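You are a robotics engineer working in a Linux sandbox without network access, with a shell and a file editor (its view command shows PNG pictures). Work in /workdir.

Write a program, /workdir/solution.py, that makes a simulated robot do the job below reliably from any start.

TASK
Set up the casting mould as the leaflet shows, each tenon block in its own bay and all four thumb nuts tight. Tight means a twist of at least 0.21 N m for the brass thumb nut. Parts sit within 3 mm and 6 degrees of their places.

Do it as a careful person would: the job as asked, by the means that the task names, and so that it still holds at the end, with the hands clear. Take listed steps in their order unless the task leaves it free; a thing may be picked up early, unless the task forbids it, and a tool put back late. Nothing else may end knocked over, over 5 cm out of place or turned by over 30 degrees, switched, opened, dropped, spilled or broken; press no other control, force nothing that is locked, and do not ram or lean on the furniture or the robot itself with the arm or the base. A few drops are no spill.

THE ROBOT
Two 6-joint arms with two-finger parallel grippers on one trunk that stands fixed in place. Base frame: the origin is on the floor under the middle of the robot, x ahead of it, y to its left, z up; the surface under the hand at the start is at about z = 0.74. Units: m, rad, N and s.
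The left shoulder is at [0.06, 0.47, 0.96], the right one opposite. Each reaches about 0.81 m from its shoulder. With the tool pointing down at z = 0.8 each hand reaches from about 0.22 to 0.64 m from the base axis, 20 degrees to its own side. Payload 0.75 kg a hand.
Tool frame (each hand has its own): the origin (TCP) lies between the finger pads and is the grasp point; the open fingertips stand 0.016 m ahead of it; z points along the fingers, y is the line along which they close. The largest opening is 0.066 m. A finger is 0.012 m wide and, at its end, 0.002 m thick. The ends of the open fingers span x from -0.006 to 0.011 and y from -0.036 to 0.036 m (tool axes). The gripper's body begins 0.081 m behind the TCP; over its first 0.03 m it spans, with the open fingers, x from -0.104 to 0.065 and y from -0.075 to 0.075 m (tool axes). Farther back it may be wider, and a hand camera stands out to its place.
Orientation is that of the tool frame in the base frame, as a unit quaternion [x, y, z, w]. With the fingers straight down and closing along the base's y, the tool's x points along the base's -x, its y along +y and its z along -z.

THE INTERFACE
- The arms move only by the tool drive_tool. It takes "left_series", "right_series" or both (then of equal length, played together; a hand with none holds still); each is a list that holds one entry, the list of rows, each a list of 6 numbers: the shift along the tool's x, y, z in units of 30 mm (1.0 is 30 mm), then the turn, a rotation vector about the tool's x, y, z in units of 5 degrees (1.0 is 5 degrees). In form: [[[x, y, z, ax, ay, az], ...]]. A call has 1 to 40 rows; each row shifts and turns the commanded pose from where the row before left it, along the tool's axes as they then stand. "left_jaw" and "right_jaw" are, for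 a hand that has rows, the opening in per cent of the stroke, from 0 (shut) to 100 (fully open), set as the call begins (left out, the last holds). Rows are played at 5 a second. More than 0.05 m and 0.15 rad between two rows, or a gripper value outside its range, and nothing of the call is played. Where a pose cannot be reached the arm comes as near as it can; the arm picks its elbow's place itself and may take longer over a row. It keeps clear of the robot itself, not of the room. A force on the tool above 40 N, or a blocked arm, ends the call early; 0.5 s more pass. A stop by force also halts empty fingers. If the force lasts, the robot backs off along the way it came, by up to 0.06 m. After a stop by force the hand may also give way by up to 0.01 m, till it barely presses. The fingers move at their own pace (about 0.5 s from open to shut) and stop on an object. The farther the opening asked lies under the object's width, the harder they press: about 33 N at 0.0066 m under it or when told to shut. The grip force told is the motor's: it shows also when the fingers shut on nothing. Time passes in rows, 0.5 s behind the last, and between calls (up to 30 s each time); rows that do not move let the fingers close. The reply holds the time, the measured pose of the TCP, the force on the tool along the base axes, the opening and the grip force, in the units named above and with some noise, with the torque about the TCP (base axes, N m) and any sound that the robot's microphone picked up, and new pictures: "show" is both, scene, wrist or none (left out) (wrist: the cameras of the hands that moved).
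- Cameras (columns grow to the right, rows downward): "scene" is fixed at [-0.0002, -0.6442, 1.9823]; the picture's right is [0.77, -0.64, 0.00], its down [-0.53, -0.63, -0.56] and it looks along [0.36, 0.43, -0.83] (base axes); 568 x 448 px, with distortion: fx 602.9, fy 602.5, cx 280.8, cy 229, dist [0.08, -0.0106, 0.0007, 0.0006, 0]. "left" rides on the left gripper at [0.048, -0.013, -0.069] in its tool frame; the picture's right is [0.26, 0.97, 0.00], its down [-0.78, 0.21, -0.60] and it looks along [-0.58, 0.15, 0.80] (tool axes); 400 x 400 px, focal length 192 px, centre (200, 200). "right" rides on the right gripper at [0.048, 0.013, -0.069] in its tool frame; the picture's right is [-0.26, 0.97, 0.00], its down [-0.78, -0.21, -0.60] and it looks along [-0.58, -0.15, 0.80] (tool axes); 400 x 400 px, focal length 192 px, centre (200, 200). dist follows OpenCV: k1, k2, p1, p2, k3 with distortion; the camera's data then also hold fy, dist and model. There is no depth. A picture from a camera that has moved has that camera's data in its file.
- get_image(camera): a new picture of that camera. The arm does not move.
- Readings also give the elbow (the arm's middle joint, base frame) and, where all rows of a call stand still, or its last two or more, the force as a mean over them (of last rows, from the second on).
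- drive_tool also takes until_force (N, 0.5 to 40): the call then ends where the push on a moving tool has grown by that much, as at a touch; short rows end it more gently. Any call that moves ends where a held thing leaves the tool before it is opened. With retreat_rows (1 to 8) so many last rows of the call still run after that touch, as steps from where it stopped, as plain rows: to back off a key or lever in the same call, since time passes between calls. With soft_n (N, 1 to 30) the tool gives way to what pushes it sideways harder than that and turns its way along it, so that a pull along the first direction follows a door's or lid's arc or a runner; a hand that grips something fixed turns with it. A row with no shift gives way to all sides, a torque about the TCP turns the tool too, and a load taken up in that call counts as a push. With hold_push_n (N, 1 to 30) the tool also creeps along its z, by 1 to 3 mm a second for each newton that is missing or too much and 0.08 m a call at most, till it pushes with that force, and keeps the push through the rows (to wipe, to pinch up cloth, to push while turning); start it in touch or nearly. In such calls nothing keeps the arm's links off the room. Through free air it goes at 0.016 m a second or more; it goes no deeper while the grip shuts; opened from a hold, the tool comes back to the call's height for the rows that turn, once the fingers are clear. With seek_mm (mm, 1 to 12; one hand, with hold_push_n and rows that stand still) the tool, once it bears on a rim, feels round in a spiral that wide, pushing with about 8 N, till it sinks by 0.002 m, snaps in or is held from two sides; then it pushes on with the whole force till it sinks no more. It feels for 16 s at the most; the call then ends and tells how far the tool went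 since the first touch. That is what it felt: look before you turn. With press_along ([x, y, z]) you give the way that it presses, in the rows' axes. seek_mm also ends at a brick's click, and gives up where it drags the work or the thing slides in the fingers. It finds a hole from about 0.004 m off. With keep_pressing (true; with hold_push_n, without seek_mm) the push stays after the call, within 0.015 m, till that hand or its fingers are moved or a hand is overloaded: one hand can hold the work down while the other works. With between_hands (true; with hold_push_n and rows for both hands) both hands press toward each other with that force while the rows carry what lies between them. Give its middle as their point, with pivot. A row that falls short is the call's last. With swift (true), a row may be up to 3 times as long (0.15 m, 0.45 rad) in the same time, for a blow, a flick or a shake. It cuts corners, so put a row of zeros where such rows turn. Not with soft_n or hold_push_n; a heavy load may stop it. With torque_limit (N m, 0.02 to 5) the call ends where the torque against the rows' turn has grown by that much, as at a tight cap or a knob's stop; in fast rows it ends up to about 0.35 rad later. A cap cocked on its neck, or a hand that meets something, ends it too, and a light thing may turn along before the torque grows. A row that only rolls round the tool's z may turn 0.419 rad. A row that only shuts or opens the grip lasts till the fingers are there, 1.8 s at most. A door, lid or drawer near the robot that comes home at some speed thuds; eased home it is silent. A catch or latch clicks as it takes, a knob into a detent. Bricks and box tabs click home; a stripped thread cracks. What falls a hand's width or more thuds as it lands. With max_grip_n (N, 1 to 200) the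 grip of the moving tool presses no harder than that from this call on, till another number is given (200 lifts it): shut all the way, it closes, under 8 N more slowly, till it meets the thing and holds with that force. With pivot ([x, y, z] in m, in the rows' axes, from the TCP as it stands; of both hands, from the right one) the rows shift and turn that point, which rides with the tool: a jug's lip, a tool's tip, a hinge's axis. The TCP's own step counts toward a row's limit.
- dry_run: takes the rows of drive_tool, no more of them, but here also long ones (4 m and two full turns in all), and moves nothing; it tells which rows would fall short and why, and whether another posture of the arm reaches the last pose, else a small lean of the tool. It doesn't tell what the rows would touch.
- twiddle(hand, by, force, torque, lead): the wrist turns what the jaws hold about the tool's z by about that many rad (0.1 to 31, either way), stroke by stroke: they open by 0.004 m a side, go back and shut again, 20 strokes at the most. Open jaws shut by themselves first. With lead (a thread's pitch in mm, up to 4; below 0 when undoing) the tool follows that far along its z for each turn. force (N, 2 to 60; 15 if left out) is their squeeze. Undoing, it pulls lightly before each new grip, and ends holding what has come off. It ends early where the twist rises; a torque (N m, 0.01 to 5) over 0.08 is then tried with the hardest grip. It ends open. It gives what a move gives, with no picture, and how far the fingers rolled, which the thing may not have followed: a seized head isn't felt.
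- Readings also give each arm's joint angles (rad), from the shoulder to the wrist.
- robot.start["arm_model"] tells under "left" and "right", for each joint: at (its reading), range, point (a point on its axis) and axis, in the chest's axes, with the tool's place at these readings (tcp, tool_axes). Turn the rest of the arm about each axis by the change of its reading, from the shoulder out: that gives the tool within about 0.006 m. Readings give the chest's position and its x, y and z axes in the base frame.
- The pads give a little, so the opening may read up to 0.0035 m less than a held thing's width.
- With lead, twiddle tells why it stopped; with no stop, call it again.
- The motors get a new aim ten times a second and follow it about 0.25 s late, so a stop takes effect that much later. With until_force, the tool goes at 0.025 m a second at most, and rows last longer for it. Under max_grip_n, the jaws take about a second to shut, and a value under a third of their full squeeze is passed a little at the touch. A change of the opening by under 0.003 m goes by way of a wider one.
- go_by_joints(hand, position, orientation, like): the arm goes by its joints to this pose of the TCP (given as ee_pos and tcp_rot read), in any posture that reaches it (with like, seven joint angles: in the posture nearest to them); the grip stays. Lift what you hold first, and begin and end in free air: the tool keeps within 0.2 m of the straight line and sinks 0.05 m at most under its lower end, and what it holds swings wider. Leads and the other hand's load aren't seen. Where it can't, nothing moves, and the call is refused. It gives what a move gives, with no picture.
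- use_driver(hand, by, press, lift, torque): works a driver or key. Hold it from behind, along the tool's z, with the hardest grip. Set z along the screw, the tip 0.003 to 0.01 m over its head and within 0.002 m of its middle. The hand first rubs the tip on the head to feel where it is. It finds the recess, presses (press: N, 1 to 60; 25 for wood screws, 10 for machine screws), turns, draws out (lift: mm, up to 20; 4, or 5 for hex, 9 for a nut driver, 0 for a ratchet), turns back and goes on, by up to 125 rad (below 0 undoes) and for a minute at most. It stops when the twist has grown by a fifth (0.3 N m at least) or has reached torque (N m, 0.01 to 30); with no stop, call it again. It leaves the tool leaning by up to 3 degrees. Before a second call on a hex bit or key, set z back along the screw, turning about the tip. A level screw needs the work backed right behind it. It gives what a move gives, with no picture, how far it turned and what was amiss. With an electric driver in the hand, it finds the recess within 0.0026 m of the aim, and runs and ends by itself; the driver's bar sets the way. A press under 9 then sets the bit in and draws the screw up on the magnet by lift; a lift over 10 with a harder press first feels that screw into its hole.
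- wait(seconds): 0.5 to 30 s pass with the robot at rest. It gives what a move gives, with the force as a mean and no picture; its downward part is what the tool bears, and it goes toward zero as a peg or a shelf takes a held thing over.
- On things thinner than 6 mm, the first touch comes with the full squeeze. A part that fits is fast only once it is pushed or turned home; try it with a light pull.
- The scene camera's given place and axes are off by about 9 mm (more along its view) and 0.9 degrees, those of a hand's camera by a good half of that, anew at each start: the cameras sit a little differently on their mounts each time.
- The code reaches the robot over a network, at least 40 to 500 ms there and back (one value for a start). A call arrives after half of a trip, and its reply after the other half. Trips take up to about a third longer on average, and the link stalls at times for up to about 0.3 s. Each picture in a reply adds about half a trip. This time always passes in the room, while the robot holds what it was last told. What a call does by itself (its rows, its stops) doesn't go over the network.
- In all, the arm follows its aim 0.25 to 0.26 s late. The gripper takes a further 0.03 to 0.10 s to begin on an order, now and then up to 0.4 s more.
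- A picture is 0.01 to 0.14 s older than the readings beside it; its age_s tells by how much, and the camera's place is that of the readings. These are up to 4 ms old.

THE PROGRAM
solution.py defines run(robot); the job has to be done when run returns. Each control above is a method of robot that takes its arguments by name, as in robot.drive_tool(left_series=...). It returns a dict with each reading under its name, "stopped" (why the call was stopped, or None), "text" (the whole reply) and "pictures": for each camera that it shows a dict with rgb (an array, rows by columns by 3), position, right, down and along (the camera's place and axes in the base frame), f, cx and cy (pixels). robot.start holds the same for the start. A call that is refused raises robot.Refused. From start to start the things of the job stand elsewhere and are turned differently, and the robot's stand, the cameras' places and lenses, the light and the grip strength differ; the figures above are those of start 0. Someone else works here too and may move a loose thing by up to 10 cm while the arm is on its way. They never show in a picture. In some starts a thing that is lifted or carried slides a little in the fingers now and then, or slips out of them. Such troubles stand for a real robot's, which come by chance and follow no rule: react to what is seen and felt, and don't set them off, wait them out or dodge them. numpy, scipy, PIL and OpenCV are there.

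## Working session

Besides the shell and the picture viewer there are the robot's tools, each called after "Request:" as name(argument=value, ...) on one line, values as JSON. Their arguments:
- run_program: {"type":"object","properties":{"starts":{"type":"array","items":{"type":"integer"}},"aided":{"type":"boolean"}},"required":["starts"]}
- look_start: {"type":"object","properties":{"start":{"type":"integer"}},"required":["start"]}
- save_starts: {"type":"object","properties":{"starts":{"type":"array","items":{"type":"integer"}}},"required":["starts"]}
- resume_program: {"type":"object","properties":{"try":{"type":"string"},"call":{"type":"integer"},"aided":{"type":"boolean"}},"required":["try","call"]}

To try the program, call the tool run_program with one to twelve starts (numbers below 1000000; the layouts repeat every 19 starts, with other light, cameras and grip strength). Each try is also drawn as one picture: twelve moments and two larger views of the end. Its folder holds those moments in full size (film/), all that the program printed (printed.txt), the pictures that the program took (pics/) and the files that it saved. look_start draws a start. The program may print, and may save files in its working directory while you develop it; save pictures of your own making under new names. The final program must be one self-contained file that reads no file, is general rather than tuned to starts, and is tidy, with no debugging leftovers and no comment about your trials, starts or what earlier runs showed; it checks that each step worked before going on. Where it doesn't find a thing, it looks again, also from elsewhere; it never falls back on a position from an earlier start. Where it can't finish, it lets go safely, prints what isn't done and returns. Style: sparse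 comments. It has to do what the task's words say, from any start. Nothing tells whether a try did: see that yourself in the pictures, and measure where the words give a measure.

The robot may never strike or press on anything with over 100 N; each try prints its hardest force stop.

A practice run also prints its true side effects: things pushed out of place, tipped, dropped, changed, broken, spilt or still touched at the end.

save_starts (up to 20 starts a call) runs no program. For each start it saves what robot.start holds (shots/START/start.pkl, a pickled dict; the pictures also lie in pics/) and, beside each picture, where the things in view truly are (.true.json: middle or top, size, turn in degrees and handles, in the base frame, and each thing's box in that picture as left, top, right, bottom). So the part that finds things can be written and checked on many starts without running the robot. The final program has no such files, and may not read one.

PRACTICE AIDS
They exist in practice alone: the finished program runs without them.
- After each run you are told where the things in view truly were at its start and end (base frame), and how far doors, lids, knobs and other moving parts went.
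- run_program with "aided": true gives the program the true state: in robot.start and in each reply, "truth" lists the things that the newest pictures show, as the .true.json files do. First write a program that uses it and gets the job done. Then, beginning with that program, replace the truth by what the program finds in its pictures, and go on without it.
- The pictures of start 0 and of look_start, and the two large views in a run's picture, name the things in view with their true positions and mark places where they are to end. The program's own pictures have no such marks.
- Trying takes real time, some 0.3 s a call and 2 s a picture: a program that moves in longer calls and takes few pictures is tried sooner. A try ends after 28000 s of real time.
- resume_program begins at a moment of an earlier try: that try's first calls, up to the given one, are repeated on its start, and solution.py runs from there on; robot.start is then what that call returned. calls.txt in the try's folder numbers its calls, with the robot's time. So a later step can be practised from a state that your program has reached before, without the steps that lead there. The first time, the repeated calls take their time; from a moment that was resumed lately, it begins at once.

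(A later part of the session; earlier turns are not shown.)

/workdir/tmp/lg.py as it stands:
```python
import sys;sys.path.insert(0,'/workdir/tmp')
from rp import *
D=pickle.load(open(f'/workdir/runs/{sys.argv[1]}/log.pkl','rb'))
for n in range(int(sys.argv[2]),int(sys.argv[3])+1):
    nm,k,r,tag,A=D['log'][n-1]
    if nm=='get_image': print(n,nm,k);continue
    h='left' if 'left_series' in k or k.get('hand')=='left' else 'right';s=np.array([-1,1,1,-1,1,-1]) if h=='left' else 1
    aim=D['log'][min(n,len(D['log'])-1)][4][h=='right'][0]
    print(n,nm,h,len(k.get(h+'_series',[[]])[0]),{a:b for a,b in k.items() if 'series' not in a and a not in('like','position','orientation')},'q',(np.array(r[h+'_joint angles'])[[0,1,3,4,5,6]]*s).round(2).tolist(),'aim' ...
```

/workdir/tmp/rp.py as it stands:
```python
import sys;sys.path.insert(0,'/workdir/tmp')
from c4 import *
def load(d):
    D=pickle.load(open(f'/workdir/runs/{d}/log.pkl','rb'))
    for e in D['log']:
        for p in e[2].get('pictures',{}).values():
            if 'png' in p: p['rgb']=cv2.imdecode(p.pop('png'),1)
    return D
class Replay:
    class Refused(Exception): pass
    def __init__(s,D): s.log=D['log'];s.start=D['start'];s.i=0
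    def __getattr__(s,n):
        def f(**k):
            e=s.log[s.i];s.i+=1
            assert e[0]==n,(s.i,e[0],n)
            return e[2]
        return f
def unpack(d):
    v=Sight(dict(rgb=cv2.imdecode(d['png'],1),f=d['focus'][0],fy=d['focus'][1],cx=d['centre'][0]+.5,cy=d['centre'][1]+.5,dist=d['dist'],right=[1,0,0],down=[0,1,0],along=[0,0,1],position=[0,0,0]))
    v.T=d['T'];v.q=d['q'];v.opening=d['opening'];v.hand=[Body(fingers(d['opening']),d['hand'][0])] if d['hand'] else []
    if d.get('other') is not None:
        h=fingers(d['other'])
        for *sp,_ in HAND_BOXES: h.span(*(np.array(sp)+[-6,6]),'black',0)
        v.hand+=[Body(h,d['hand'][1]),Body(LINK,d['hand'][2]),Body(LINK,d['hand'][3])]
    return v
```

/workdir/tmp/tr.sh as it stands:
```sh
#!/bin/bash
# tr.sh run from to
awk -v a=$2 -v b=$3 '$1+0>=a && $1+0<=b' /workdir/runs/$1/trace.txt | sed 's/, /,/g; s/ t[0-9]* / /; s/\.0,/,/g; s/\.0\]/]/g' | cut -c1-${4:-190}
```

```bash
cd /workdir; tmp/tr.sh 029_start0 242 275 200; tmp/tr.sh 029_start0 305 350 200 | grep -v search; cd tmp; python3 lg.py 029_start0 244 256 | cut -c1-190
```

```text
242  look#64 cam [0.65,0.49] dr [1.2,0.2] pl [1.5,0,0.1]
242  SEATED bay wall at (-69,0) mm on the plate [0.7,0.48][0.77,0.5] 
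242 AGAIN
242 SNAP end wall at (0,-83) mm on the plate
242 plan bay wall [70,-0,43] tilt0 left c2.3 lean50 [36,-0,14] direct
244  look#66 cam [0.48] dr [0.3] pl [-0.2,-0,0.1]
244  confirm True fit0.80 [-1.5,1.3,0][-0,-0.2,-0.1]
245 TROUBLE something is in the way of the left hand
245 recover
249  look#67 cam [0.25] dr [0] pl [-0.2,-0,0.1]
252  look#68 cam [0.28] dr [0] pl [-0.2,-0,0.1]
252  NOT SEATED end wall at (0,83) mm on the plate [0.1,0.36,0.44][0.14,0.42,0.51] [-13.8,8,0.5][7,0.4,3.7] fit0.44
252 search end wall
254  look#69 cam [0.46] dr [0.3] pl [-7.7,4.7,3.6]
257  look#70 cam [0.35] dr [0.3] pl [-7.9,5.4,3.7]
259  look#71 cam [0.4] dr [0.2] pl [-8,5,3.8]
261  look#72 cam [0.44] dr [0.3] pl [-7.9,5,3.6]
263  look#73 cam [0.44] dr [0.1] pl [-7.9,5,3.6]
266  look#74 cam [0.49] dr [0.4] pl [-7.9,4.8,3.9]
268  look#75 cam [0.46] dr [0.1] pl [-7.9,4.9,3.9]
270  look#76 cam [0.45] dr [0.4] pl [-8.2,5,3.9]
272  look#77 cam [0.43] dr [0.2] pl [-7.9,5.5,4]
274  look#78 cam [0.42] dr [0.2] pl [-8.3,5.1,3.7]
305  look#92 cam [0.44] dr [0.3] pl [-8.1,5.4,3.9]
305 SNAP end wall at (0,-83) mm on the plate
305 plan bay wall [69,-7,34] tilt5 left c6.3 lean36 [-12,-0,14] stop
307  look#93 cam [0.45] dr [0.1] pl [-8.3,4.8,4]
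307  confirm True fit0.79 [-8,16.6,9.1][4.4,3.1,3.4]
307 plan bay wall [61,10,43] tilt0 left c1.8 lean40 [46,0,7] direct
309  look#94 cam [0.46] dr [0.2] pl [-8.5,5.6,3.8]
309  confirm True fit0.76 [-0.2,0.1,-0.2][-0.1,0.1,0.1]
311 TROUBLE something is in the way of the left hand
311 recover
316  look#95 cam [0.38] dr [0.3] pl [-13.9,8.6,6.6]
318  look#96 cam [0.43] dr [0] pl [-13.9,8.7,6.5]
320  look#97 cam [0.44] dr [0.2] pl [-13.9,8.7,6.5]
322  look#98 cam [0.49] dr [0.2] pl [-14.2,8.5,6.6]
324  look#99 cam [0.52] dr [0] pl [-14.3,8.9,6.7]
326  look#100 cam [0.46] dr [0.5] pl [-14.1,9.4,6.5]
328  look#101 cam [0.46] dr [0.2] pl [-14.4,8.7,6.6]
331  look#102 cam [0.48] dr [0.4] pl [-14.2,8.7,6.6]
333  look#103 cam [0.48] dr [0.4] pl [-14.8,10,7.1]
335  look#104 cam [0.38] dr [0.1] pl [-14.2,8.5,6.7]
337  look#105 cam [0.44] dr [0.1] pl [-14.4,9,6.8]
339  look#106 cam [0.47] dr [0.2] pl [-14.2,8.2,6.8]
341  look#107 cam [0.45] dr [0.2] pl [-14.2,8.5,6.6]
343  look#108 cam [0.39] dr [0.1] pl [-14.1,8.4,6.9]
345  look#109 cam [0.43] dr [0.1] pl [-14,8.9,6.5]
347  look#110 cam [0.48] dr [0.2] pl [-14.2,8.6,6.6]
349  look#111 cam [0.5] dr [0.1] pl [-14.2,8.8,6.7]
244 get_image {'camera': 'left'}
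245 drive_tool left 6 {'left_jaw': 27.27272727272727} q [-0.44, 1.0, 0.93, -0.93, 1.0, -1.55] aim [-0.47, 1.01, 0.9, -0.93, 1.01, -1.56] F [-5.3, 5.5, 4.8] w 0.0187 None | 
246 drive_tool left 6 {} q [-0.44, 0.96, 0.94, -0.9, 1.03, -1.59] aim [-0.44, 0.93, 0.92, -0.9, 1.03, -1.6] F [18.2, -8.1, -5.7] w 0.0183 None | 
247 drive_tool left 4 {} q [-0.44, 0.93, 0.95, -0.88, 1.05, -1.62] aim [-0.44, 0.89, 0.93, -0.88, 1.06, -1.63] F [22.0, -10.8, -6.2] w 0.0183 None | 
248 drive_tool left 26 {'left_jaw': 100.0} q [-0.68, 0.6, 1.19, -0.19, 1.11, 0.72] aim [-0.69, 0.56, 1.18, -0.2, 1.11, 0.73] F [16.2, -11.7, -1.8] w 0.0662 None | 
249 get_image {'camera': 'left'}
250 drive_tool left 15 {} q [0.0, -0.5, 2.0, 0.0, 1.56, 0.01] aim [0.0, -0.51, 2.0, 0.0, 1.55, -0.0] F [6.8, -1.6, 4.3] w 0.0662 None | 
251 drive_tool right 12 {'right_jaw': 100.0} q [0.7, 0.72, 0.99, 0.25, 1.18, -0.7] aim [0.7, 0.71, 0.97, 0.26, 1.18, -0.7] F [-14.8, -12.5, -2.8] w 0.0659 None | 
252 get_image {'camera': 'right'}
253 drive_tool left 14 {'left_jaw': 100.0} q [-0.72, 0.5, 1.25, 0.04, 1.24, -0.02] aim [-0.73, 0.49, 1.23, 0.04, 1.24, -0.03] F [-11.6, 9.6, -2.0] w 0.0662 None | 
254 get_image {'camera': 'left'}
255 drive_tool right 16 {} q [0.0, -0.5, 2.0, -0.0, 1.56, 0.0] aim [-0.0, -0.51, 2.0, -0.0, 1.55, 0.0] F [9.2, -0.2, 5.3] w 0.0659 None | 
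256 drive_tool left 7 {'left_jaw': 100.0} q [-0.7, 0.47, 1.52, -0.24, 0.7, 0.53] aim [-0.7, 0.44, 1.52, -0.25, 0.68, 0.53] F [12.5, -11.5, -2.1] w 0.0662 None | 
```

```bash
cd /workdir && wc -l src/*.py && cat src/h_job.py
```

```text
    93 src/a_base.py
   155 src/b_shapes.py
   262 src/c_vision.py
   216 src/d_parts.py
   419 src/e_world.py
   310 src/f_arm.py
   394 src/g_plan.py
   637 src/h_job.py
    11 src/i_run.py
  2497 total

# ---------------------------------------------------------------- the job

# Targets of the first looks, for the left hand: x, y and distance in mm; swing, tilt and roll in degrees.
SURVEY = [(-180, 300, 300, 0, 0, 0), (0, 400, 300, 0, 10, -30), (200, 320, 300, 0, 20, 0), (20, 200, 270, -30, 10, 20),
          (40, 20, 270, 10, 35, 0), (0, 20, 300, -30, 20, -35), (-30, 30, 260, 30, 10, 40), (-170, 20, 300, 20, 0, 0),
          (-190, 170, 300, 0, 0, 0)]
PECK, PITCH, TIGHT = 7 * MM, 1.25 * MM, 0.21
# For entering corner first, along and across a part: how far it dips and how far short it lands (mm).
DIPS = {END_WALL: ((3, 1.7), (2, 1.8)), BAY_WALL: ((3, 1.2), (1.2, 1.8)), **dict.fromkeys(BLOCKS, ((2.5, 2.5), (2.5, 2.5)))}
# How far a round part is moved along the line of sight, on which it is seen worst, from one attempt to the next (mm).
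GROPING = (0, 0, 0, 2.5, -2.5, 5, 1, -5, 3.5, -1, -3.5, 0, 2, -2)


def is_on_plate(part):
    return (np.abs(apply(inv(PLATE.T), part.T[:3, 3]))[:2] < PLATE.shape.high[:2]).all()


def about_pinch(cov, grip):
    """Covariance of a held part's nudge, given that of one about the point where it is pinched."""
    J = np.eye(6)
    J[:3, 3:] = np.cross(np.eye(3), grip[:3, 3] - PINCH).T
    return J @ cov @ J.T


def squared_up(kind, grip):
    """Where a part lies in the hand once the closing fingers have centred and aligned it."""
    across = grip[1, :3]
    normal = unit(across * [1, 1, 0]) if kind.is_round else np.sign(across) * (np.abs(across) == np.abs(across).max())
    axis = np.cross(grip[:3, :3] @ normal, [0, 1, 0])
    grip = pose(PINCH, rot(unit(axis) * np.arcsin(min(norm(axis), 1)))) @ pose(-PINCH) @ grip
    grip[1, 3] = 0
    return grip


def corner_first(kind, mouth, way, turn):
    """Poses that dip a corner of a part into its seat, slide it against the seat's corner and set the part level."""
    signs = np.array([(1, 1), (-1, -1), (1, -1), (-1, 1)][turn % 4])
    (dip, short), axes = np.array(DIPS[kind]) * MM * signs, kind.upright(mouth)[:3, :2]
    pushes = (1.0 if kind is BAY_WALL else 2.2, 2.2)
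    corner = mouth[:3, 3] + axes @ (signs * kind.half[:2]) - kind.half[2] * UP
    tilt, short, push = np.cross(UP, axes @ (dip / (2 * kind.half[:2]))), axes @ short, axes @ (signs * pushes) * MM
    steps = [(-3, 0, 1), (-1, 0, 1), (1, 0, 1), (3, 0, 1), (4.5, 0.3, 1), (5.5, 0.65, 1), (6.5, 1, 1), (8, 1, 1), (9, 0.9, 0.7),
             (9, 0.7, 0.3), (9, 0.55, 0), (9, 0.5, 0)]
    return [pose(corner + share * (short + push) - short + min(depth, 1 + 3 * tilted) * MM * (way + UP) - depth * MM * UP,
                 rot(tilted * tilt)) @ pose(-corner) @ mouth for depth, share, tilted in steps]


def stirring(mouth, way, turn):
    """Poses that set a part on its studs and stir it about while bearing down."""
    angles = 2.4 * turn + np.arange(14) * 0.9
    radii = np.sin(np.linspace(0.5, np.pi, 14)) * min(1.2 + 0.3 * turn, 3) * MM
    steps = [depth * MM * way for depth in (-3, -1, 1, 3, 5)]
    steps += [PECK * way + radius * rot_z(angle)[0] for angle, radius in zip(angles, radii)]
    return [shifted(mouth, step) for step in steps + [PECK * way - depth * MM * UP for depth in (1.5, 3)]]


class Job:
    def __init__(self, robot):
        self.robot, self.world, self.steps = robot, World(), leaflet_steps()
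        self.seats = [seat for step in self.steps for seat in step]
        self.arms, self.mishap = [Arm(robot, name) for name in ('left', 'right')], np.zeros(3)
        self.sway, self.searches = collections.defaultdict(float), collections.Counter()

    # ------------------------------------------------ moving and looking

    def other(self, arm):
        return self.arms[arm is self.arms[0]]

    def loads(self, *arms):
        return [Body(arm.held.shape, arm.tool() @ arm.grip) for arm in arms if arm.held]

    def travel(self, arm, end, jaw=None):
        """Go to a posture. The other arm makes way if it is near the route, or near what lies below its end."""
        other, low = self.other(arm), arm.solve(shifted(arm.tool(end), -0.07 * UP))
        if min(room_at(arm, q, 66, other.bodies()) for q in (end, low)) > 0.025 and self.move(arm, end, jaw):
            return
        parked = self.move(other, PARKED) or self.move(arm, PARKED) and self.move(other, PARKED)
        if not (parked and (self.move(arm, end, jaw) or self.move(arm, PARKED) and self.move(arm, end, jaw))):
            raise Trouble(f'no clear way for the {arm.name} arm')

    def move(self, arm, end, jaw=None):
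        """Go to a posture if there is a clear way. Gives whether there was."""
        if arm.adrift:
            arm.anchor(arm.q - lag(arm.q, -1))
        if np.allclose(arm.wanted, end):
            return True
        other = self.other(arm)
        stations = route(arm, arm.q, end, max(arm.opening, jaw or 0), self.world.scene() + other.bodies() + self.loads(other))
        if stations is None:
            return False
        stations = [arm.wanted] + stations
        arm.drift, arm.trim, arm.landings = np.eye(4), np.zeros(6), 0
        arm.follow([q for a, b in zip(stations, stations[1:]) for q in ramp(a, b)] + [end], jaw)
        return True

    def look(self, *arms):
        """Take pictures with the hands' cameras, and learn from them where the hands and the first one's load are."""
        views, plates, scene = [], [], self.world.scene()
        for arm in arms:
            view, other = arm.picture(), self.other(arm)
            arm.add_fix(view, arm.place_view(view, scene + other.bodies() + self.loads(other), 2.5)[0])
            views, plates = views + [view], plates + [PLATE.T.copy()]
        for arm, view, plate in zip(arms, views, plates):
            view.T = PLATE.T @ inv(plate) @ view.T
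            arm.drift = view.T @ inv(arm.camera(view.q)[0])
        for seat in self.seats:
            if seat.part:
                seat.part.T = seat.T
        for arm, view in zip(arms, views):
            view.hand = [Body(view.hand[0].shape, arm.tool())] + self.other(arm).bodies()
            view.sort_colours(scene + self.loads(*self.arms))
        if arms[0].held:
            self.check_hold(arms[0], views)
        for view in views:
            view.hand += self.loads(*self.arms)
        return views

    def check_hold(self, arm, views):
        """Find how the held part lies in the fingers: about as before, turned between the pads, or slid."""
        part, tool, found = arm.held, arm.tool(), []
        turn = np.kron(np.eye(2), tool[:3, :3])
        if arm.opening < arm.width - 5:
            raise Trouble(f'the {part.kind.name} has slipped out of the fingers')
        for shift, angle in ((0.9, 1.0), (1.0, 7), (4.5, 7)):
            part.T = tool @ arm.hold
            cov = about_pinch(spread((shift, 0.4, shift), (0.5, angle, 0.5)), arm.hold)
            fit = locate_body(part, views, self.world.scene() + [part], turn @ cov @ turn.T)[1]
            found.append((fit, part.kind.nearest(part.T, tool @ arm.hold)))
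        best = np.argmax(self.world.judge(part, views, *zip(*found)) - np.array([0, 0.06, 0.09]) / len(views) ** 2)
        part.fit, part.T = found[best]
        arm.grip = inv(tool) @ part.T
        if best:
            arm.hold = arm.grip

    def watch(self, arm, sights, postures, across):
        """Post the other arm where it sees some points while this one works in some postures. Gives who can look."""
        other = self.other(arm)
        scene = self.world.scene() + [body for q in postures for body in arm.bodies(q)]
        line = other.camera(other.q)[0][:3, 3] - np.mean(sights, 0)
        near = norm(line) < 0.33 and abs(unit(line) @ across) < 0.45
        if near and room_at(other, other.q, 66, scene) > 0.02 and in_sight(other, other.q, sights, scene) == 1:
            return arm, other
        swing = (12 if other.name == 'left' else -12) * DEG
        q = viewpoint(other, sights, (0.24, 0.28, 0.33, 0.39), scene, swing, 10 * DEG, np.array([0, -50, 50]) * DEG, across)
        if q is not None and (self.move(other, q, 66) or self.move(other, PARKED) and self.move(other, q, 66)):
            return arm, other
        self.move(other, PARKED)
        return (arm,)

    def overview(self):
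        """The scene camera's picture, with what the dark arms hide now filled in from the first one."""
        first, picture = self.robot.start['pictures']['scene']['rgb'], self.robot.get_image(camera='scene')['pictures']['scene']
        lighter = cv2.blur(first.sum(2) / (picture['rgb'].sum(2) + 1.0), (3, 3)) > 1.1
        return {**picture, 'rgb': np.where(lighter[..., None], first, picture['rgb'])}

    def survey(self):
        for arm in self.arms:
            arm.anchor(PARKED)
            arm.wanted = PARKED
        tries = [(*find_tray(picture), picture) for picture in (self.overview(), self.robot.start['pictures']['scene'])]
        frame, _, picture = tries[0] if tries[0][1] > 0.8 * tries[1][1] else tries[1]
        above, ROOM.T = Sight(picture), inv(frame)
        above.T = inv(frame) @ above.T
        locate_camera(above, FURNITURE, spread(10, 0.9))
        above.sort_colours(FURNITURE)
        self.world.find_leaflet([above])
        views = []
        for arm in self.arms:
            arm.origin = inv(frame) @ arm.shoulder
        for arm, side in zip(self.arms, (1, -1)):
            taken = []
            for x, y, distance, swing, tilt, roll in SURVEY:
                q = viewpoint(arm, np.array([(x, side * y, 0)]) * MM, [distance * MM], FURNITURE,
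                              side * swing * DEG, tilt * DEG, [side * roll * DEG])
                if q is not None:
                    self.travel(arm, q, 66)
                    taken.append(arm.picture())
            if arm.calibrate(taken) < 4:
                raise Trouble(f'the {arm.name} camera does not find the tray')
            self.move(arm, PARKED)
            views += taken
        ROOM.T = shifted(ROOM.T, np.mean([arm.errors[6:9] for arm in self.arms], 0))
        for view in views:
            view.sort_colours(FURNITURE)
        self.world.find_leaflet(views + [above])
        self.world.check_racks(views + [above])
        for view in views:
            self.world.absorb(view)
        self.world.review(views)
        return views

    # ------------------------------------------------ taking and putting down

    def vacancy(self, part, *first):
        return next(seat for seat in [*first, *self.seats] if seat.kind is part.kind and not seat.part)

    def choose(self, seat):
        """The loose part that is easiest to bring to a seat, and the plan for it. Strays on the plate come first."""
        strays = [part for part in self.world.parts if part.seat is None and is_on_plate(part)]
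        for part in sorted(strays, key=lambda part: part.kind is seat.kind):
            plan = plan_for(self.arms, part, self.vacancy(part, seat), self.world.scene(part))
            if plan:
                return plan, part
        if not self.world.loose(seat.kind) and self.searches[seat.kind] < 2:
            self.search(seat.kind)
            self.searches[seat.kind] += not self.world.loose(seat.kind)
        parts = sorted(self.world.loose(seat.kind), key=lambda part: norm(part.T[:3, 3] - seat.T[:3, 3]))
        for quick in (True, False):
            plans = [(plan_for(self.arms, part, seat, self.world.scene(part), quick), part) for part in parts]
            plans = [(plan, part) for plan, part in plans if plan and (plan.cost < 4 or not quick)]
            if plans:
                return min(plans, key=lambda entry: entry[0].cost)
        raise Trouble(f'no {seat.kind.name} is found within reach')

    def approach(self, seat):
        """Hover over a part for a seat, once a close look agrees with the plan. Gives both."""
        for _ in range(5):
            plan, part = self.choose(seat)
            expected = part.T
            self.travel(plan.arm, plan.arm.solve(shifted(plan.tool, HOVER * UP)), 66)
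            view, = self.look(plan.arm)
            there = self.world.confirm(part, view)
            self.world.absorb(view, part)
            self.world.prune()
            if there and part in self.world.parts:
                part.T = part.kind.nearest(part.T, expected)
                plan.tool, change = part.T @ inv(expected) @ plan.tool, gap(expected, part.T)
                fits = hand_room(plan.tool, plan.opening, self.world.scene(), MM) > (-2 * MM if plan.cost > 10 else 0.2 * MM)
                if fits and norm(change[:3]) < 0.015 and norm(change[3:]) < 0.2 and np.isfinite(strain(plan.arm.solve(plan.tool))):
                    return plan, part
                part.T = part.kind.upright(part.T)
        raise Trouble(f'the {seat.kind.name} is not where it seemed to be')

    def take(self, plan, part):
        arm, kind = plan.arm, part.kind
        top = part.T[2, 3] + kind.depth(-part.T[:3, :3])
        over = shifted(plan.tool, (top + 5 * MM - apply(plan.tool, TIPS)[:, 2].min()) * UP)

        def height():
            return apply(arm.tool(), PINCH)[2] - apply(plan.tool, PINCH)[2]

        arm.land(over, TIPS, 1.2 * MM, 4, plan.opening)
        for tries in range(3):
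            arm.glide(plan.tool, 4 * MM)
            if height() > 0.7 * MM:
                arm.press(min(height(), 4 * MM))
            if arm.miss(plan.tool, TIPS) < (2.2 + 0.5 * tries) * MM and -2.5 * MM < height() < 2.5 * MM:
                break
            if height() > 5 * MM or tries == 2:
                raise Trouble(f'the fingers did not get down round the {kind.name}')
            arm.landings = 1
            arm.correct(plan.tool)
            arm.glide(over, 6 * MM)
            arm.descend(over)
        tool = arm.tool()
        arm.set_jaw(0, 3)
        if not plan.width - 4.5 < arm.opening < plan.opening - 4:
            arm.set_jaw(plan.opening)
            raise Trouble(f'the fingers did not close on the {kind.name}')
        self.world.parts.remove(part)
        arm.held, arm.width = part, plan.width
        arm.hold = arm.grip = squared_up(kind, inv(tool) @ part.T)
        arm.glide(shifted(arm.tool(arm.wanted), (HOVER + 0.015 * is_on_plate(part)) * UP), 9 * MM)
        self.look(arm)

    def hand_over(self, giver, seat):
        """Pass a part that lay flat to the other hand, which takes it by its faces. Gives whether that can fit it."""
        taker, part, width = self.other(giver), giver.held, 2 * seat.kind.half[1] / MM
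        where, grasp, direct = meeting(giver, taker, seat, self.world.scene())
        self.travel(giver, giver.solve(where @ inv(giver.grip)))
        if not self.move(taker, taker.solve(where @ grasp @ pose(-0.06 * UP)), width + 22):
            raise Trouble(f'no clear way for the {taker.name} arm')
        self.look(giver, taker)
        tool = giver.tool() @ giver.grip @ grasp
< truncated lines 287-364 >
...ht push."""
        kind, to_tool = seat.kind, inv(arm.grip)
        way = arm.give(mouth @ to_tool, mouth[:3, 3] - kind.half[2] * UP)
        for turn in range(attempt, attempt + 4):
            moves = corner_first(kind, mouth, way, turn) if kind in DIPS else stirring(mouth, way, turn)
            q = arm.solve(moves[0] @ to_tool)
            easy = strain(q) < strain(arm.solve(mouth @ to_tool)) + 0.5
            if easy and clearance(hand_at(moves[0] @ to_tool, arm.width), self.world.scene(), MM) > 0:
                break
        else:
            moves = stirring(mouth, way, attempt)
        arm.land(moves[0] @ to_tool, apply(arm.grip, kind.half * [(-1, 0, -1), (1, 0, -1)]), 1.3 * MM, 3, way=way)
        sway = self.sway[arm] * PLATE.T[:3, 1] * (kind is BAY_WALL)
        with contextlib.suppress(Halted):
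            arm.follow([arm.solve(shifted(T, -min(k / 6, 1) * sway) @ to_tool) for k, T in enumerate(moves)][1:])

    def hang_in(self, arm, seat, goal, mouth, eyes):
        """Whether a bay wall hangs in both its slots. Shoved along them, it leans on one and may have left the other."""
        for push in (5 * MM, 0):
            sunk, astray = self.sunk(arm, seat), gap(mouth, arm.tool() @ arm.grip)[:3] @ PLATE.T[:3, 1]
            if push and sunk.max() > 3 * MM:
                self.sway[arm] = np.clip(self.sway[arm] + 0.5 * np.clip(astray, -4 * MM, 4 * MM), -4 * MM, 4 * MM)
            if sunk.min() < 3 * MM or max(abs(astray), np.ptp(sunk)) > 3.5 * MM:
                break
            if sunk.min() > min(6.5 * MM, mouth[2, 3] - goal[2, 3] - 1.5 * MM):
                return True
            if push:
                arm.press(push)
                self.look(*eyes)
        return False

    def slide_in(self, arm, seat, goal, mouth, eyes):
        """Take a part that has entered on down in steps, while all of it follows. Gives whether it did."""
        kind, way, depth = seat.kind, unit(gap(mouth, goal)[:3]), norm(gap(mouth, goal)[:3])
        least = 1.5 * MM if kind.is_round else 0.52 * min(PECK, depth)
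        for sent in {BAR: [0.021, depth], WASHER: [0.014, depth], NUT: [depth + 4 * MM]}.get(kind, []) + [None]:
            sunk, astray = self.sunk(arm, seat), gap(mouth, arm.tool() @ arm.grip)[:3] * [1, 1, 0]
            if (sunk.min() + sunk.mean()) / 2 < least or norm(astray) > 8 * MM:
                return False
            if sent is None or sunk.min() > depth - 1.5 * MM:
                return True
            arm.trim = arm.trim + 0.5 * (arm.solve(shifted(arm.tool(), -astray.clip(-5 * MM, 5 * MM))) - arm.q)
            arm.glide(shifted(mouth, sent * way) @ inv(arm.grip), 4 * MM)
            self.look(*eyes)
            least = 0.52 * min(sent, depth)

    def hover(self, arm, seat):
        """Hold a part over its seat, with the other arm watching if that helps. Gives who can look."""
        goal, mouth, _ = self.release_pose(arm, seat)
        kind, tools = seat.kind, np.array([shifted(mouth, 0.022 * UP), shifted(mouth, 0.05 * UP), goal]) @ inv(arm.grip)
        self.travel(arm, arm.solve(tools[0]))
        sights = apply(kind.upright(mouth), kind.half * [(-0.9, 0, 0.3), (0.9, 0, 0.3), (0, 0, -1)])
        across = unit(arm.camera(arm.q)[0][:3, 3] - mouth[:3, 3]) if kind.is_round else mouth[:3, 0]
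        return (arm,) if kind in BLOCKS else self.watch(arm, sights, arm.solve(tools), across)

    def insert(self, arm, seat):
        eyes = None
        for attempt in range(len(GROPING)):
            goal, mouth, opening = self.release_pose(arm, seat)
            if seat.kind.is_round:
                outward = unit((mouth[:3, 3] - arm.camera(arm.q)[0][:3, 3]) * [1, 1, 0])
                goal, mouth = (shifted(T, GROPING[attempt] * MM * outward) for T in (goal, mouth))
            off = gap(arm.tool() @ arm.grip, mouth)
            if eyes is None or norm(off[:2]) > 0.012 or norm(off[3:]) > 0.3:
                eyes = self.hover(arm, seat)
            else:
                self.peck(arm, seat, mouth, attempt)
            before, views = inv(PLATE.T), self.look(*eyes)
            goal, mouth = PLATE.T @ before @ np.array([goal, mouth])
            if (self.hang_in if seat.kind is BAY_WALL else self.slide_in)(arm, seat, goal, mouth, eyes):
                part = self.let_go(arm, opening, HOVER + (mouth[2, 3] - goal[2, 3]) / 2)
                views = self.look(*eyes)
                self.check_seat(seat, part, views)
                for end in self.steps[1] * (seat.kind is BAY_WALL):
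                    self.check_seat(end, end.part, views)
                return
            if self.sunk(arm, seat).max() > -5 * MM:
                arm.glide(shifted(arm.tool(), (self.sunk(arm, seat).max() + 9 * MM) * UP), 4 * MM)
                views = self.look(*eyes)
            if seat.kind is BAY_WALL:
                self.follow_slots(seat, views)
        raise Trouble(f'the {seat.kind.name} does not go in')

    def check_seat(self, seat, part, views):
        if self.world.is_seated(part, seat, views):
            part.T, part.seat, seat.part = seat.T.copy(), seat, part
        else:
            part.views, self.mishap = views, seat.T[:3, 3]
            seat.clear()
            if self.world.coverage_in(part, views) < 0.45:
                self.world.parts.remove(part)

    def fill(self, seat):
        """Bring a part nearer to a seat, or into it. An end wall can only go in once the bay walls are out."""
        for bay in self.steps[2] * (seat.kind is END_WALL):
            bay.clear()
        plan, part = self.approach(seat)
        self.take(plan, part)
        arm, direct = plan.arm, plan.direct
        if part.kind in (END_WALL, BAY_WALL, BAR) and abs(arm.grip[1, 2]) > 0.7:
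            arm, direct = self.other(arm), self.hand_over(arm, self.vacancy(part, seat))
        if direct and part.kind is seat.kind:
            self.insert(arm, seat)
        else:
            self.put_down(arm, plan.stop)

    # ------------------------------------------------ turning the nuts

    def gauge(self, arm, seat):
        """Look how far a nut has come down its stud. Gives the gap that is left above its washer."""
        part, views, found = seat.part, self.look(arm), []
        for lower in (0, 1.5 * MM):
            part.T = shifted(seat.T, -lower * UP)
            found.append((locate_body(part, views, self.world.scene(), spread((0.3, 0.3, 1.5), 0.2))[1], part.T))
        fit, part.T = max(found, key=lambda entry: entry[0])
        if fit < 0.25 and self.world.coverage_in(part, views) < 0.5:
            raise Trouble('the nut does not show on its stud')
        if fit > 0.2:
            seat.place[2, 3] = part.T[2, 3]
        return seat.place[2, 3] - NUT_DOWN * MM

    def straddle(self, stroke, attitudes):
        """Bring the open fingers down on both sides of a nut."""
        arm = stroke.arm
        self.travel(arm, arm.solve(shifted(stroke.tools(attitudes)[0], 0.035 * UP)), 42)
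        other = self.other(arm)
        if min(room_at(arm, q, 42, other.bodies()) for q in arm.solve(stroke.tools(attitudes))) < 0.025:
            self.travel(other, PARKED)
        self.gauge(arm, stroke.seat)
        arm.land(stroke.tools(attitudes)[0], TIPS, 1.2 * MM, 4)

    def turn(self, stroke, attitudes, jaw):
        """Shut the fingers to `jaw` mm, sweep, open them and swing back. Gives the twist at the end of the sweep."""
        arm, tools = stroke.arm, stroke.tools(attitudes)
        bearing = [shifted(T, -min(0.5 * k, 2) * MM * UP) for k, T in enumerate(tools)]
        arm.follow([arm.wanted] * 2 + list(arm.solve(np.array(bearing))), jaw)
        twist = arm.twist()
        arm.follow([arm.wanted] + list(arm.solve(tools[::-1])), 42)
        arm.landings = 2
        arm.correct(tools[0])
        return twist

    def run_down(self, seat):
        """Spin a nut down till it nearly bears; any farther would lever up the other end of its bar."""
        stroke = Stroke(self.arms, seat, self.world.scene(seat.part))
        arm, stalls = stroke.arm, 0
        self.straddle(stroke, stroke.long)
        left = self.gauge(arm, seat) - 0.8 * MM
        while left > 0.2 * MM:
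            steps = int(np.ceil(min(left, PITCH) / PITCH * 2 * np.pi / stroke.STEP))
            for done in range(0, steps, len(stroke.long) - 1):
                self.turn(stroke, stroke.long[:steps - done + 1], 26)
            before, left = left, self.gauge(arm, seat) - 0.8 * MM
            stalls = stalls + 1 if before - left < 0.3 * min(before, PITCH) else 0
            if stalls > 1 and left < 2.5 * MM:
                break
            if stalls > 2:
                raise Trouble('the nut does not run down its stud')
        seat.stage = 1
        arm.glide(shifted(arm.tool(arm.wanted), HOVER * UP), 7 * MM)

    def tighten(self, seat):
        """Turn a nut in short sweeps with the full grip, till the twist is ample or the nut goes no farther."""
        stroke = Stroke(self.arms, seat, self.world.scene(seat.part))
        arm, twists, gaps = stroke.arm, [], []
        self.straddle(stroke, stroke.short)
        idle = np.mean([self.turn(stroke, stroke.short, 42) for _ in range(2)])
        while len(twists) < 2 or min(twists[-2:]) < TIGHT + 0.08:
            gaps.append(self.gauge(arm, seat))
            if len(gaps) > (14 if seat.stage == 1 else 8) and np.mean(gaps[-9:-6]) - np.mean(gaps[-3:]) < 0.25 * MM:
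                break
            if len(gaps) > 30:
                raise Trouble('the nut does not get tight')
            twists.append(self.turn(stroke, stroke.short, 0) - idle)
        seat.stage, seat.twist = seat.stage + 1, np.mean(sorted(twists)[-2:])
        arm.glide(shifted(arm.tool(arm.wanted), HOVER * UP), 7 * MM)

    # ------------------------------------------------ putting things right

    def look_at(self, spot, swing=0.0):
        """Take in the things round a point with a hand that can see it. Gives the view, or None."""
        for arm in sorted(self.arms, key=lambda arm: norm(arm.base[:3, 3] - spot) + np.sign(arm.base[1, 3]) * swing / 4):
            q = viewpoint(arm, spot[None], (0.22, 0.27, 0.33), self.world.scene(), swing, 15 * DEG, np.array([0, -40, 40]) * DEG)
            if q is not None:
                self.travel(arm, q, 66)
                view, = self.look(arm)
                self.world.absorb(view)
                self.world.prune()
                return view
        return None

    def search(self, kind, reach=9.0):
        """Look about within `reach` of where something went amiss, until no part of a kind is missing."""
        spots = [np.array([x, y, 0]) * MM for x in (-190, 0, 190) for y in (-480, -320, -160, 0, 160, 320)]
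        spots = sorted([self.mishap] + spots, key=lambda spot: norm(spot - self.mishap))
        for swing, spot in itertools.product(np.array([0, 40, -40]) * DEG, spots):
            if kind not in self.world.missing():
                return
            if norm((spot - self.mishap)[:2]) > reach:
                continue
            known = list(self.world.parts)
            view = self.look_at(np.r_[spot[:2], level_under(np.r_[spot[:2], 0.2], self.world.scene(LEAFLET)).clip(0)], swing)
            for part in [part for part in self.world.parts if part not in known]:
                views = [view, self.look_at(part.T[:3, 3], swing - np.sign(swing + 0.1) * 45 * DEG) or view]
                if part in self.world.parts:
                    self.world.review(views, [part])

    def inspect(self):
        """Check, from two sides, the parts in the mould that nothing holds in yet."""
        blocks, ends, bays, bars, _, nuts = self.steps
        seats = [seat for step, cover in ((blocks, bays), (ends + bays, bars)) if not any(seat.part for seat in cover) for seat in step]
        seats = [seat for seat in seats + nuts if seat.part and not seat.stage]
        views = [self.look_at(0.05 * UP, swing * DEG) for swing in (-25, 25) if seats]
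        for seat in seats * any(views):
            self.check_seat(seat, seat.part, list(filter(None, views)))

    def back_off(self, arm):
        """Lift a hand clear of what is near it. If its load holds it back, that is let go."""
        if arm.held and arm.opening < arm.width - 5:
            arm.held = None
        if not arm.held and (arm.opening < 5 or arm.reply[f'{arm.name}_grip_force'] > 5):
            arm.set_jaw(arm.opening + 12)
        for _ in range(4):
            if room_at(arm, arm.q, arm.opening, self.world.scene()) > 0.015:
                break
            try:
                arm.glide(shifted(arm.tool(), 0.022 * UP), 6 * MM)
            except Trouble:
                if arm.held and arm.opening > arm.width - 5:
                    self.let_go(arm, arm.width + 8)
                raise

    def recover(self):
        for arm in self.arms:
            self.back_off(arm)
        for arm in self.arms:
            if arm.held:
                self.look(arm)
                self.put_down(arm, None)
        self.inspect()
        for kind in self.world.missing():
            self.search(kind, 0.15)

    def to_do(self):
        """What is left to do, in order, as pairs of an action and a seat. The nuts are tightened crosswise."""
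        tasks, nuts = [], [self.steps[-1][k] for k in (0, 3, 1, 2)]
        for seat in self.seats:
            tasks += [(self.fill, seat)] * (not seat.part) + [(self.run_down, seat)] * (seat in nuts and not seat.stage)
        return tasks + [(self.tighten, seat) for stage in (2, 3) for seat in nuts if seat.stage < stage]

    def assemble(self, patience=16):
        """Do the steps in their order, taking stock after each mishap, till one has been tried too often."""
        troubled, tries = False, collections.Counter()
        while self.to_do():
            action, seat = task = self.to_do()[0]
            tries[task] += 1
            if tries[task] > patience:
                return
            try:
                if troubled:
                    self.recover()
                else:
                    action(seat)
                troubled = False
            except (Trouble, self.robot.Refused) as trouble:
                print(f'{seat}: {trouble}')
                if not troubled:
                    self.mishap = min((arm.tool()[:3, 3] for arm in self.arms), key=lambda place: place[2])
                troubled = True

    def withdraw(self):
        """Leave both hands empty and clear of the work."""
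        for arm in self.arms * 2:
            with contextlib.suppress(Trouble, self.robot.Refused):
                self.back_off(arm)
                if arm.held:
                    self.put_down(arm, None)
                self.move(arm, PARKED)

    def report(self):
        for seat in self.seats:
            if not seat.part:
                print(f'Not done: the {seat} is not in place.')
            elif seat.kind is NUT:
                print(f'The {seat} is tight at {seat.twist:.2f} N m.' if seat.stage > 1 else f'Not done: the {seat} is loose.')
```

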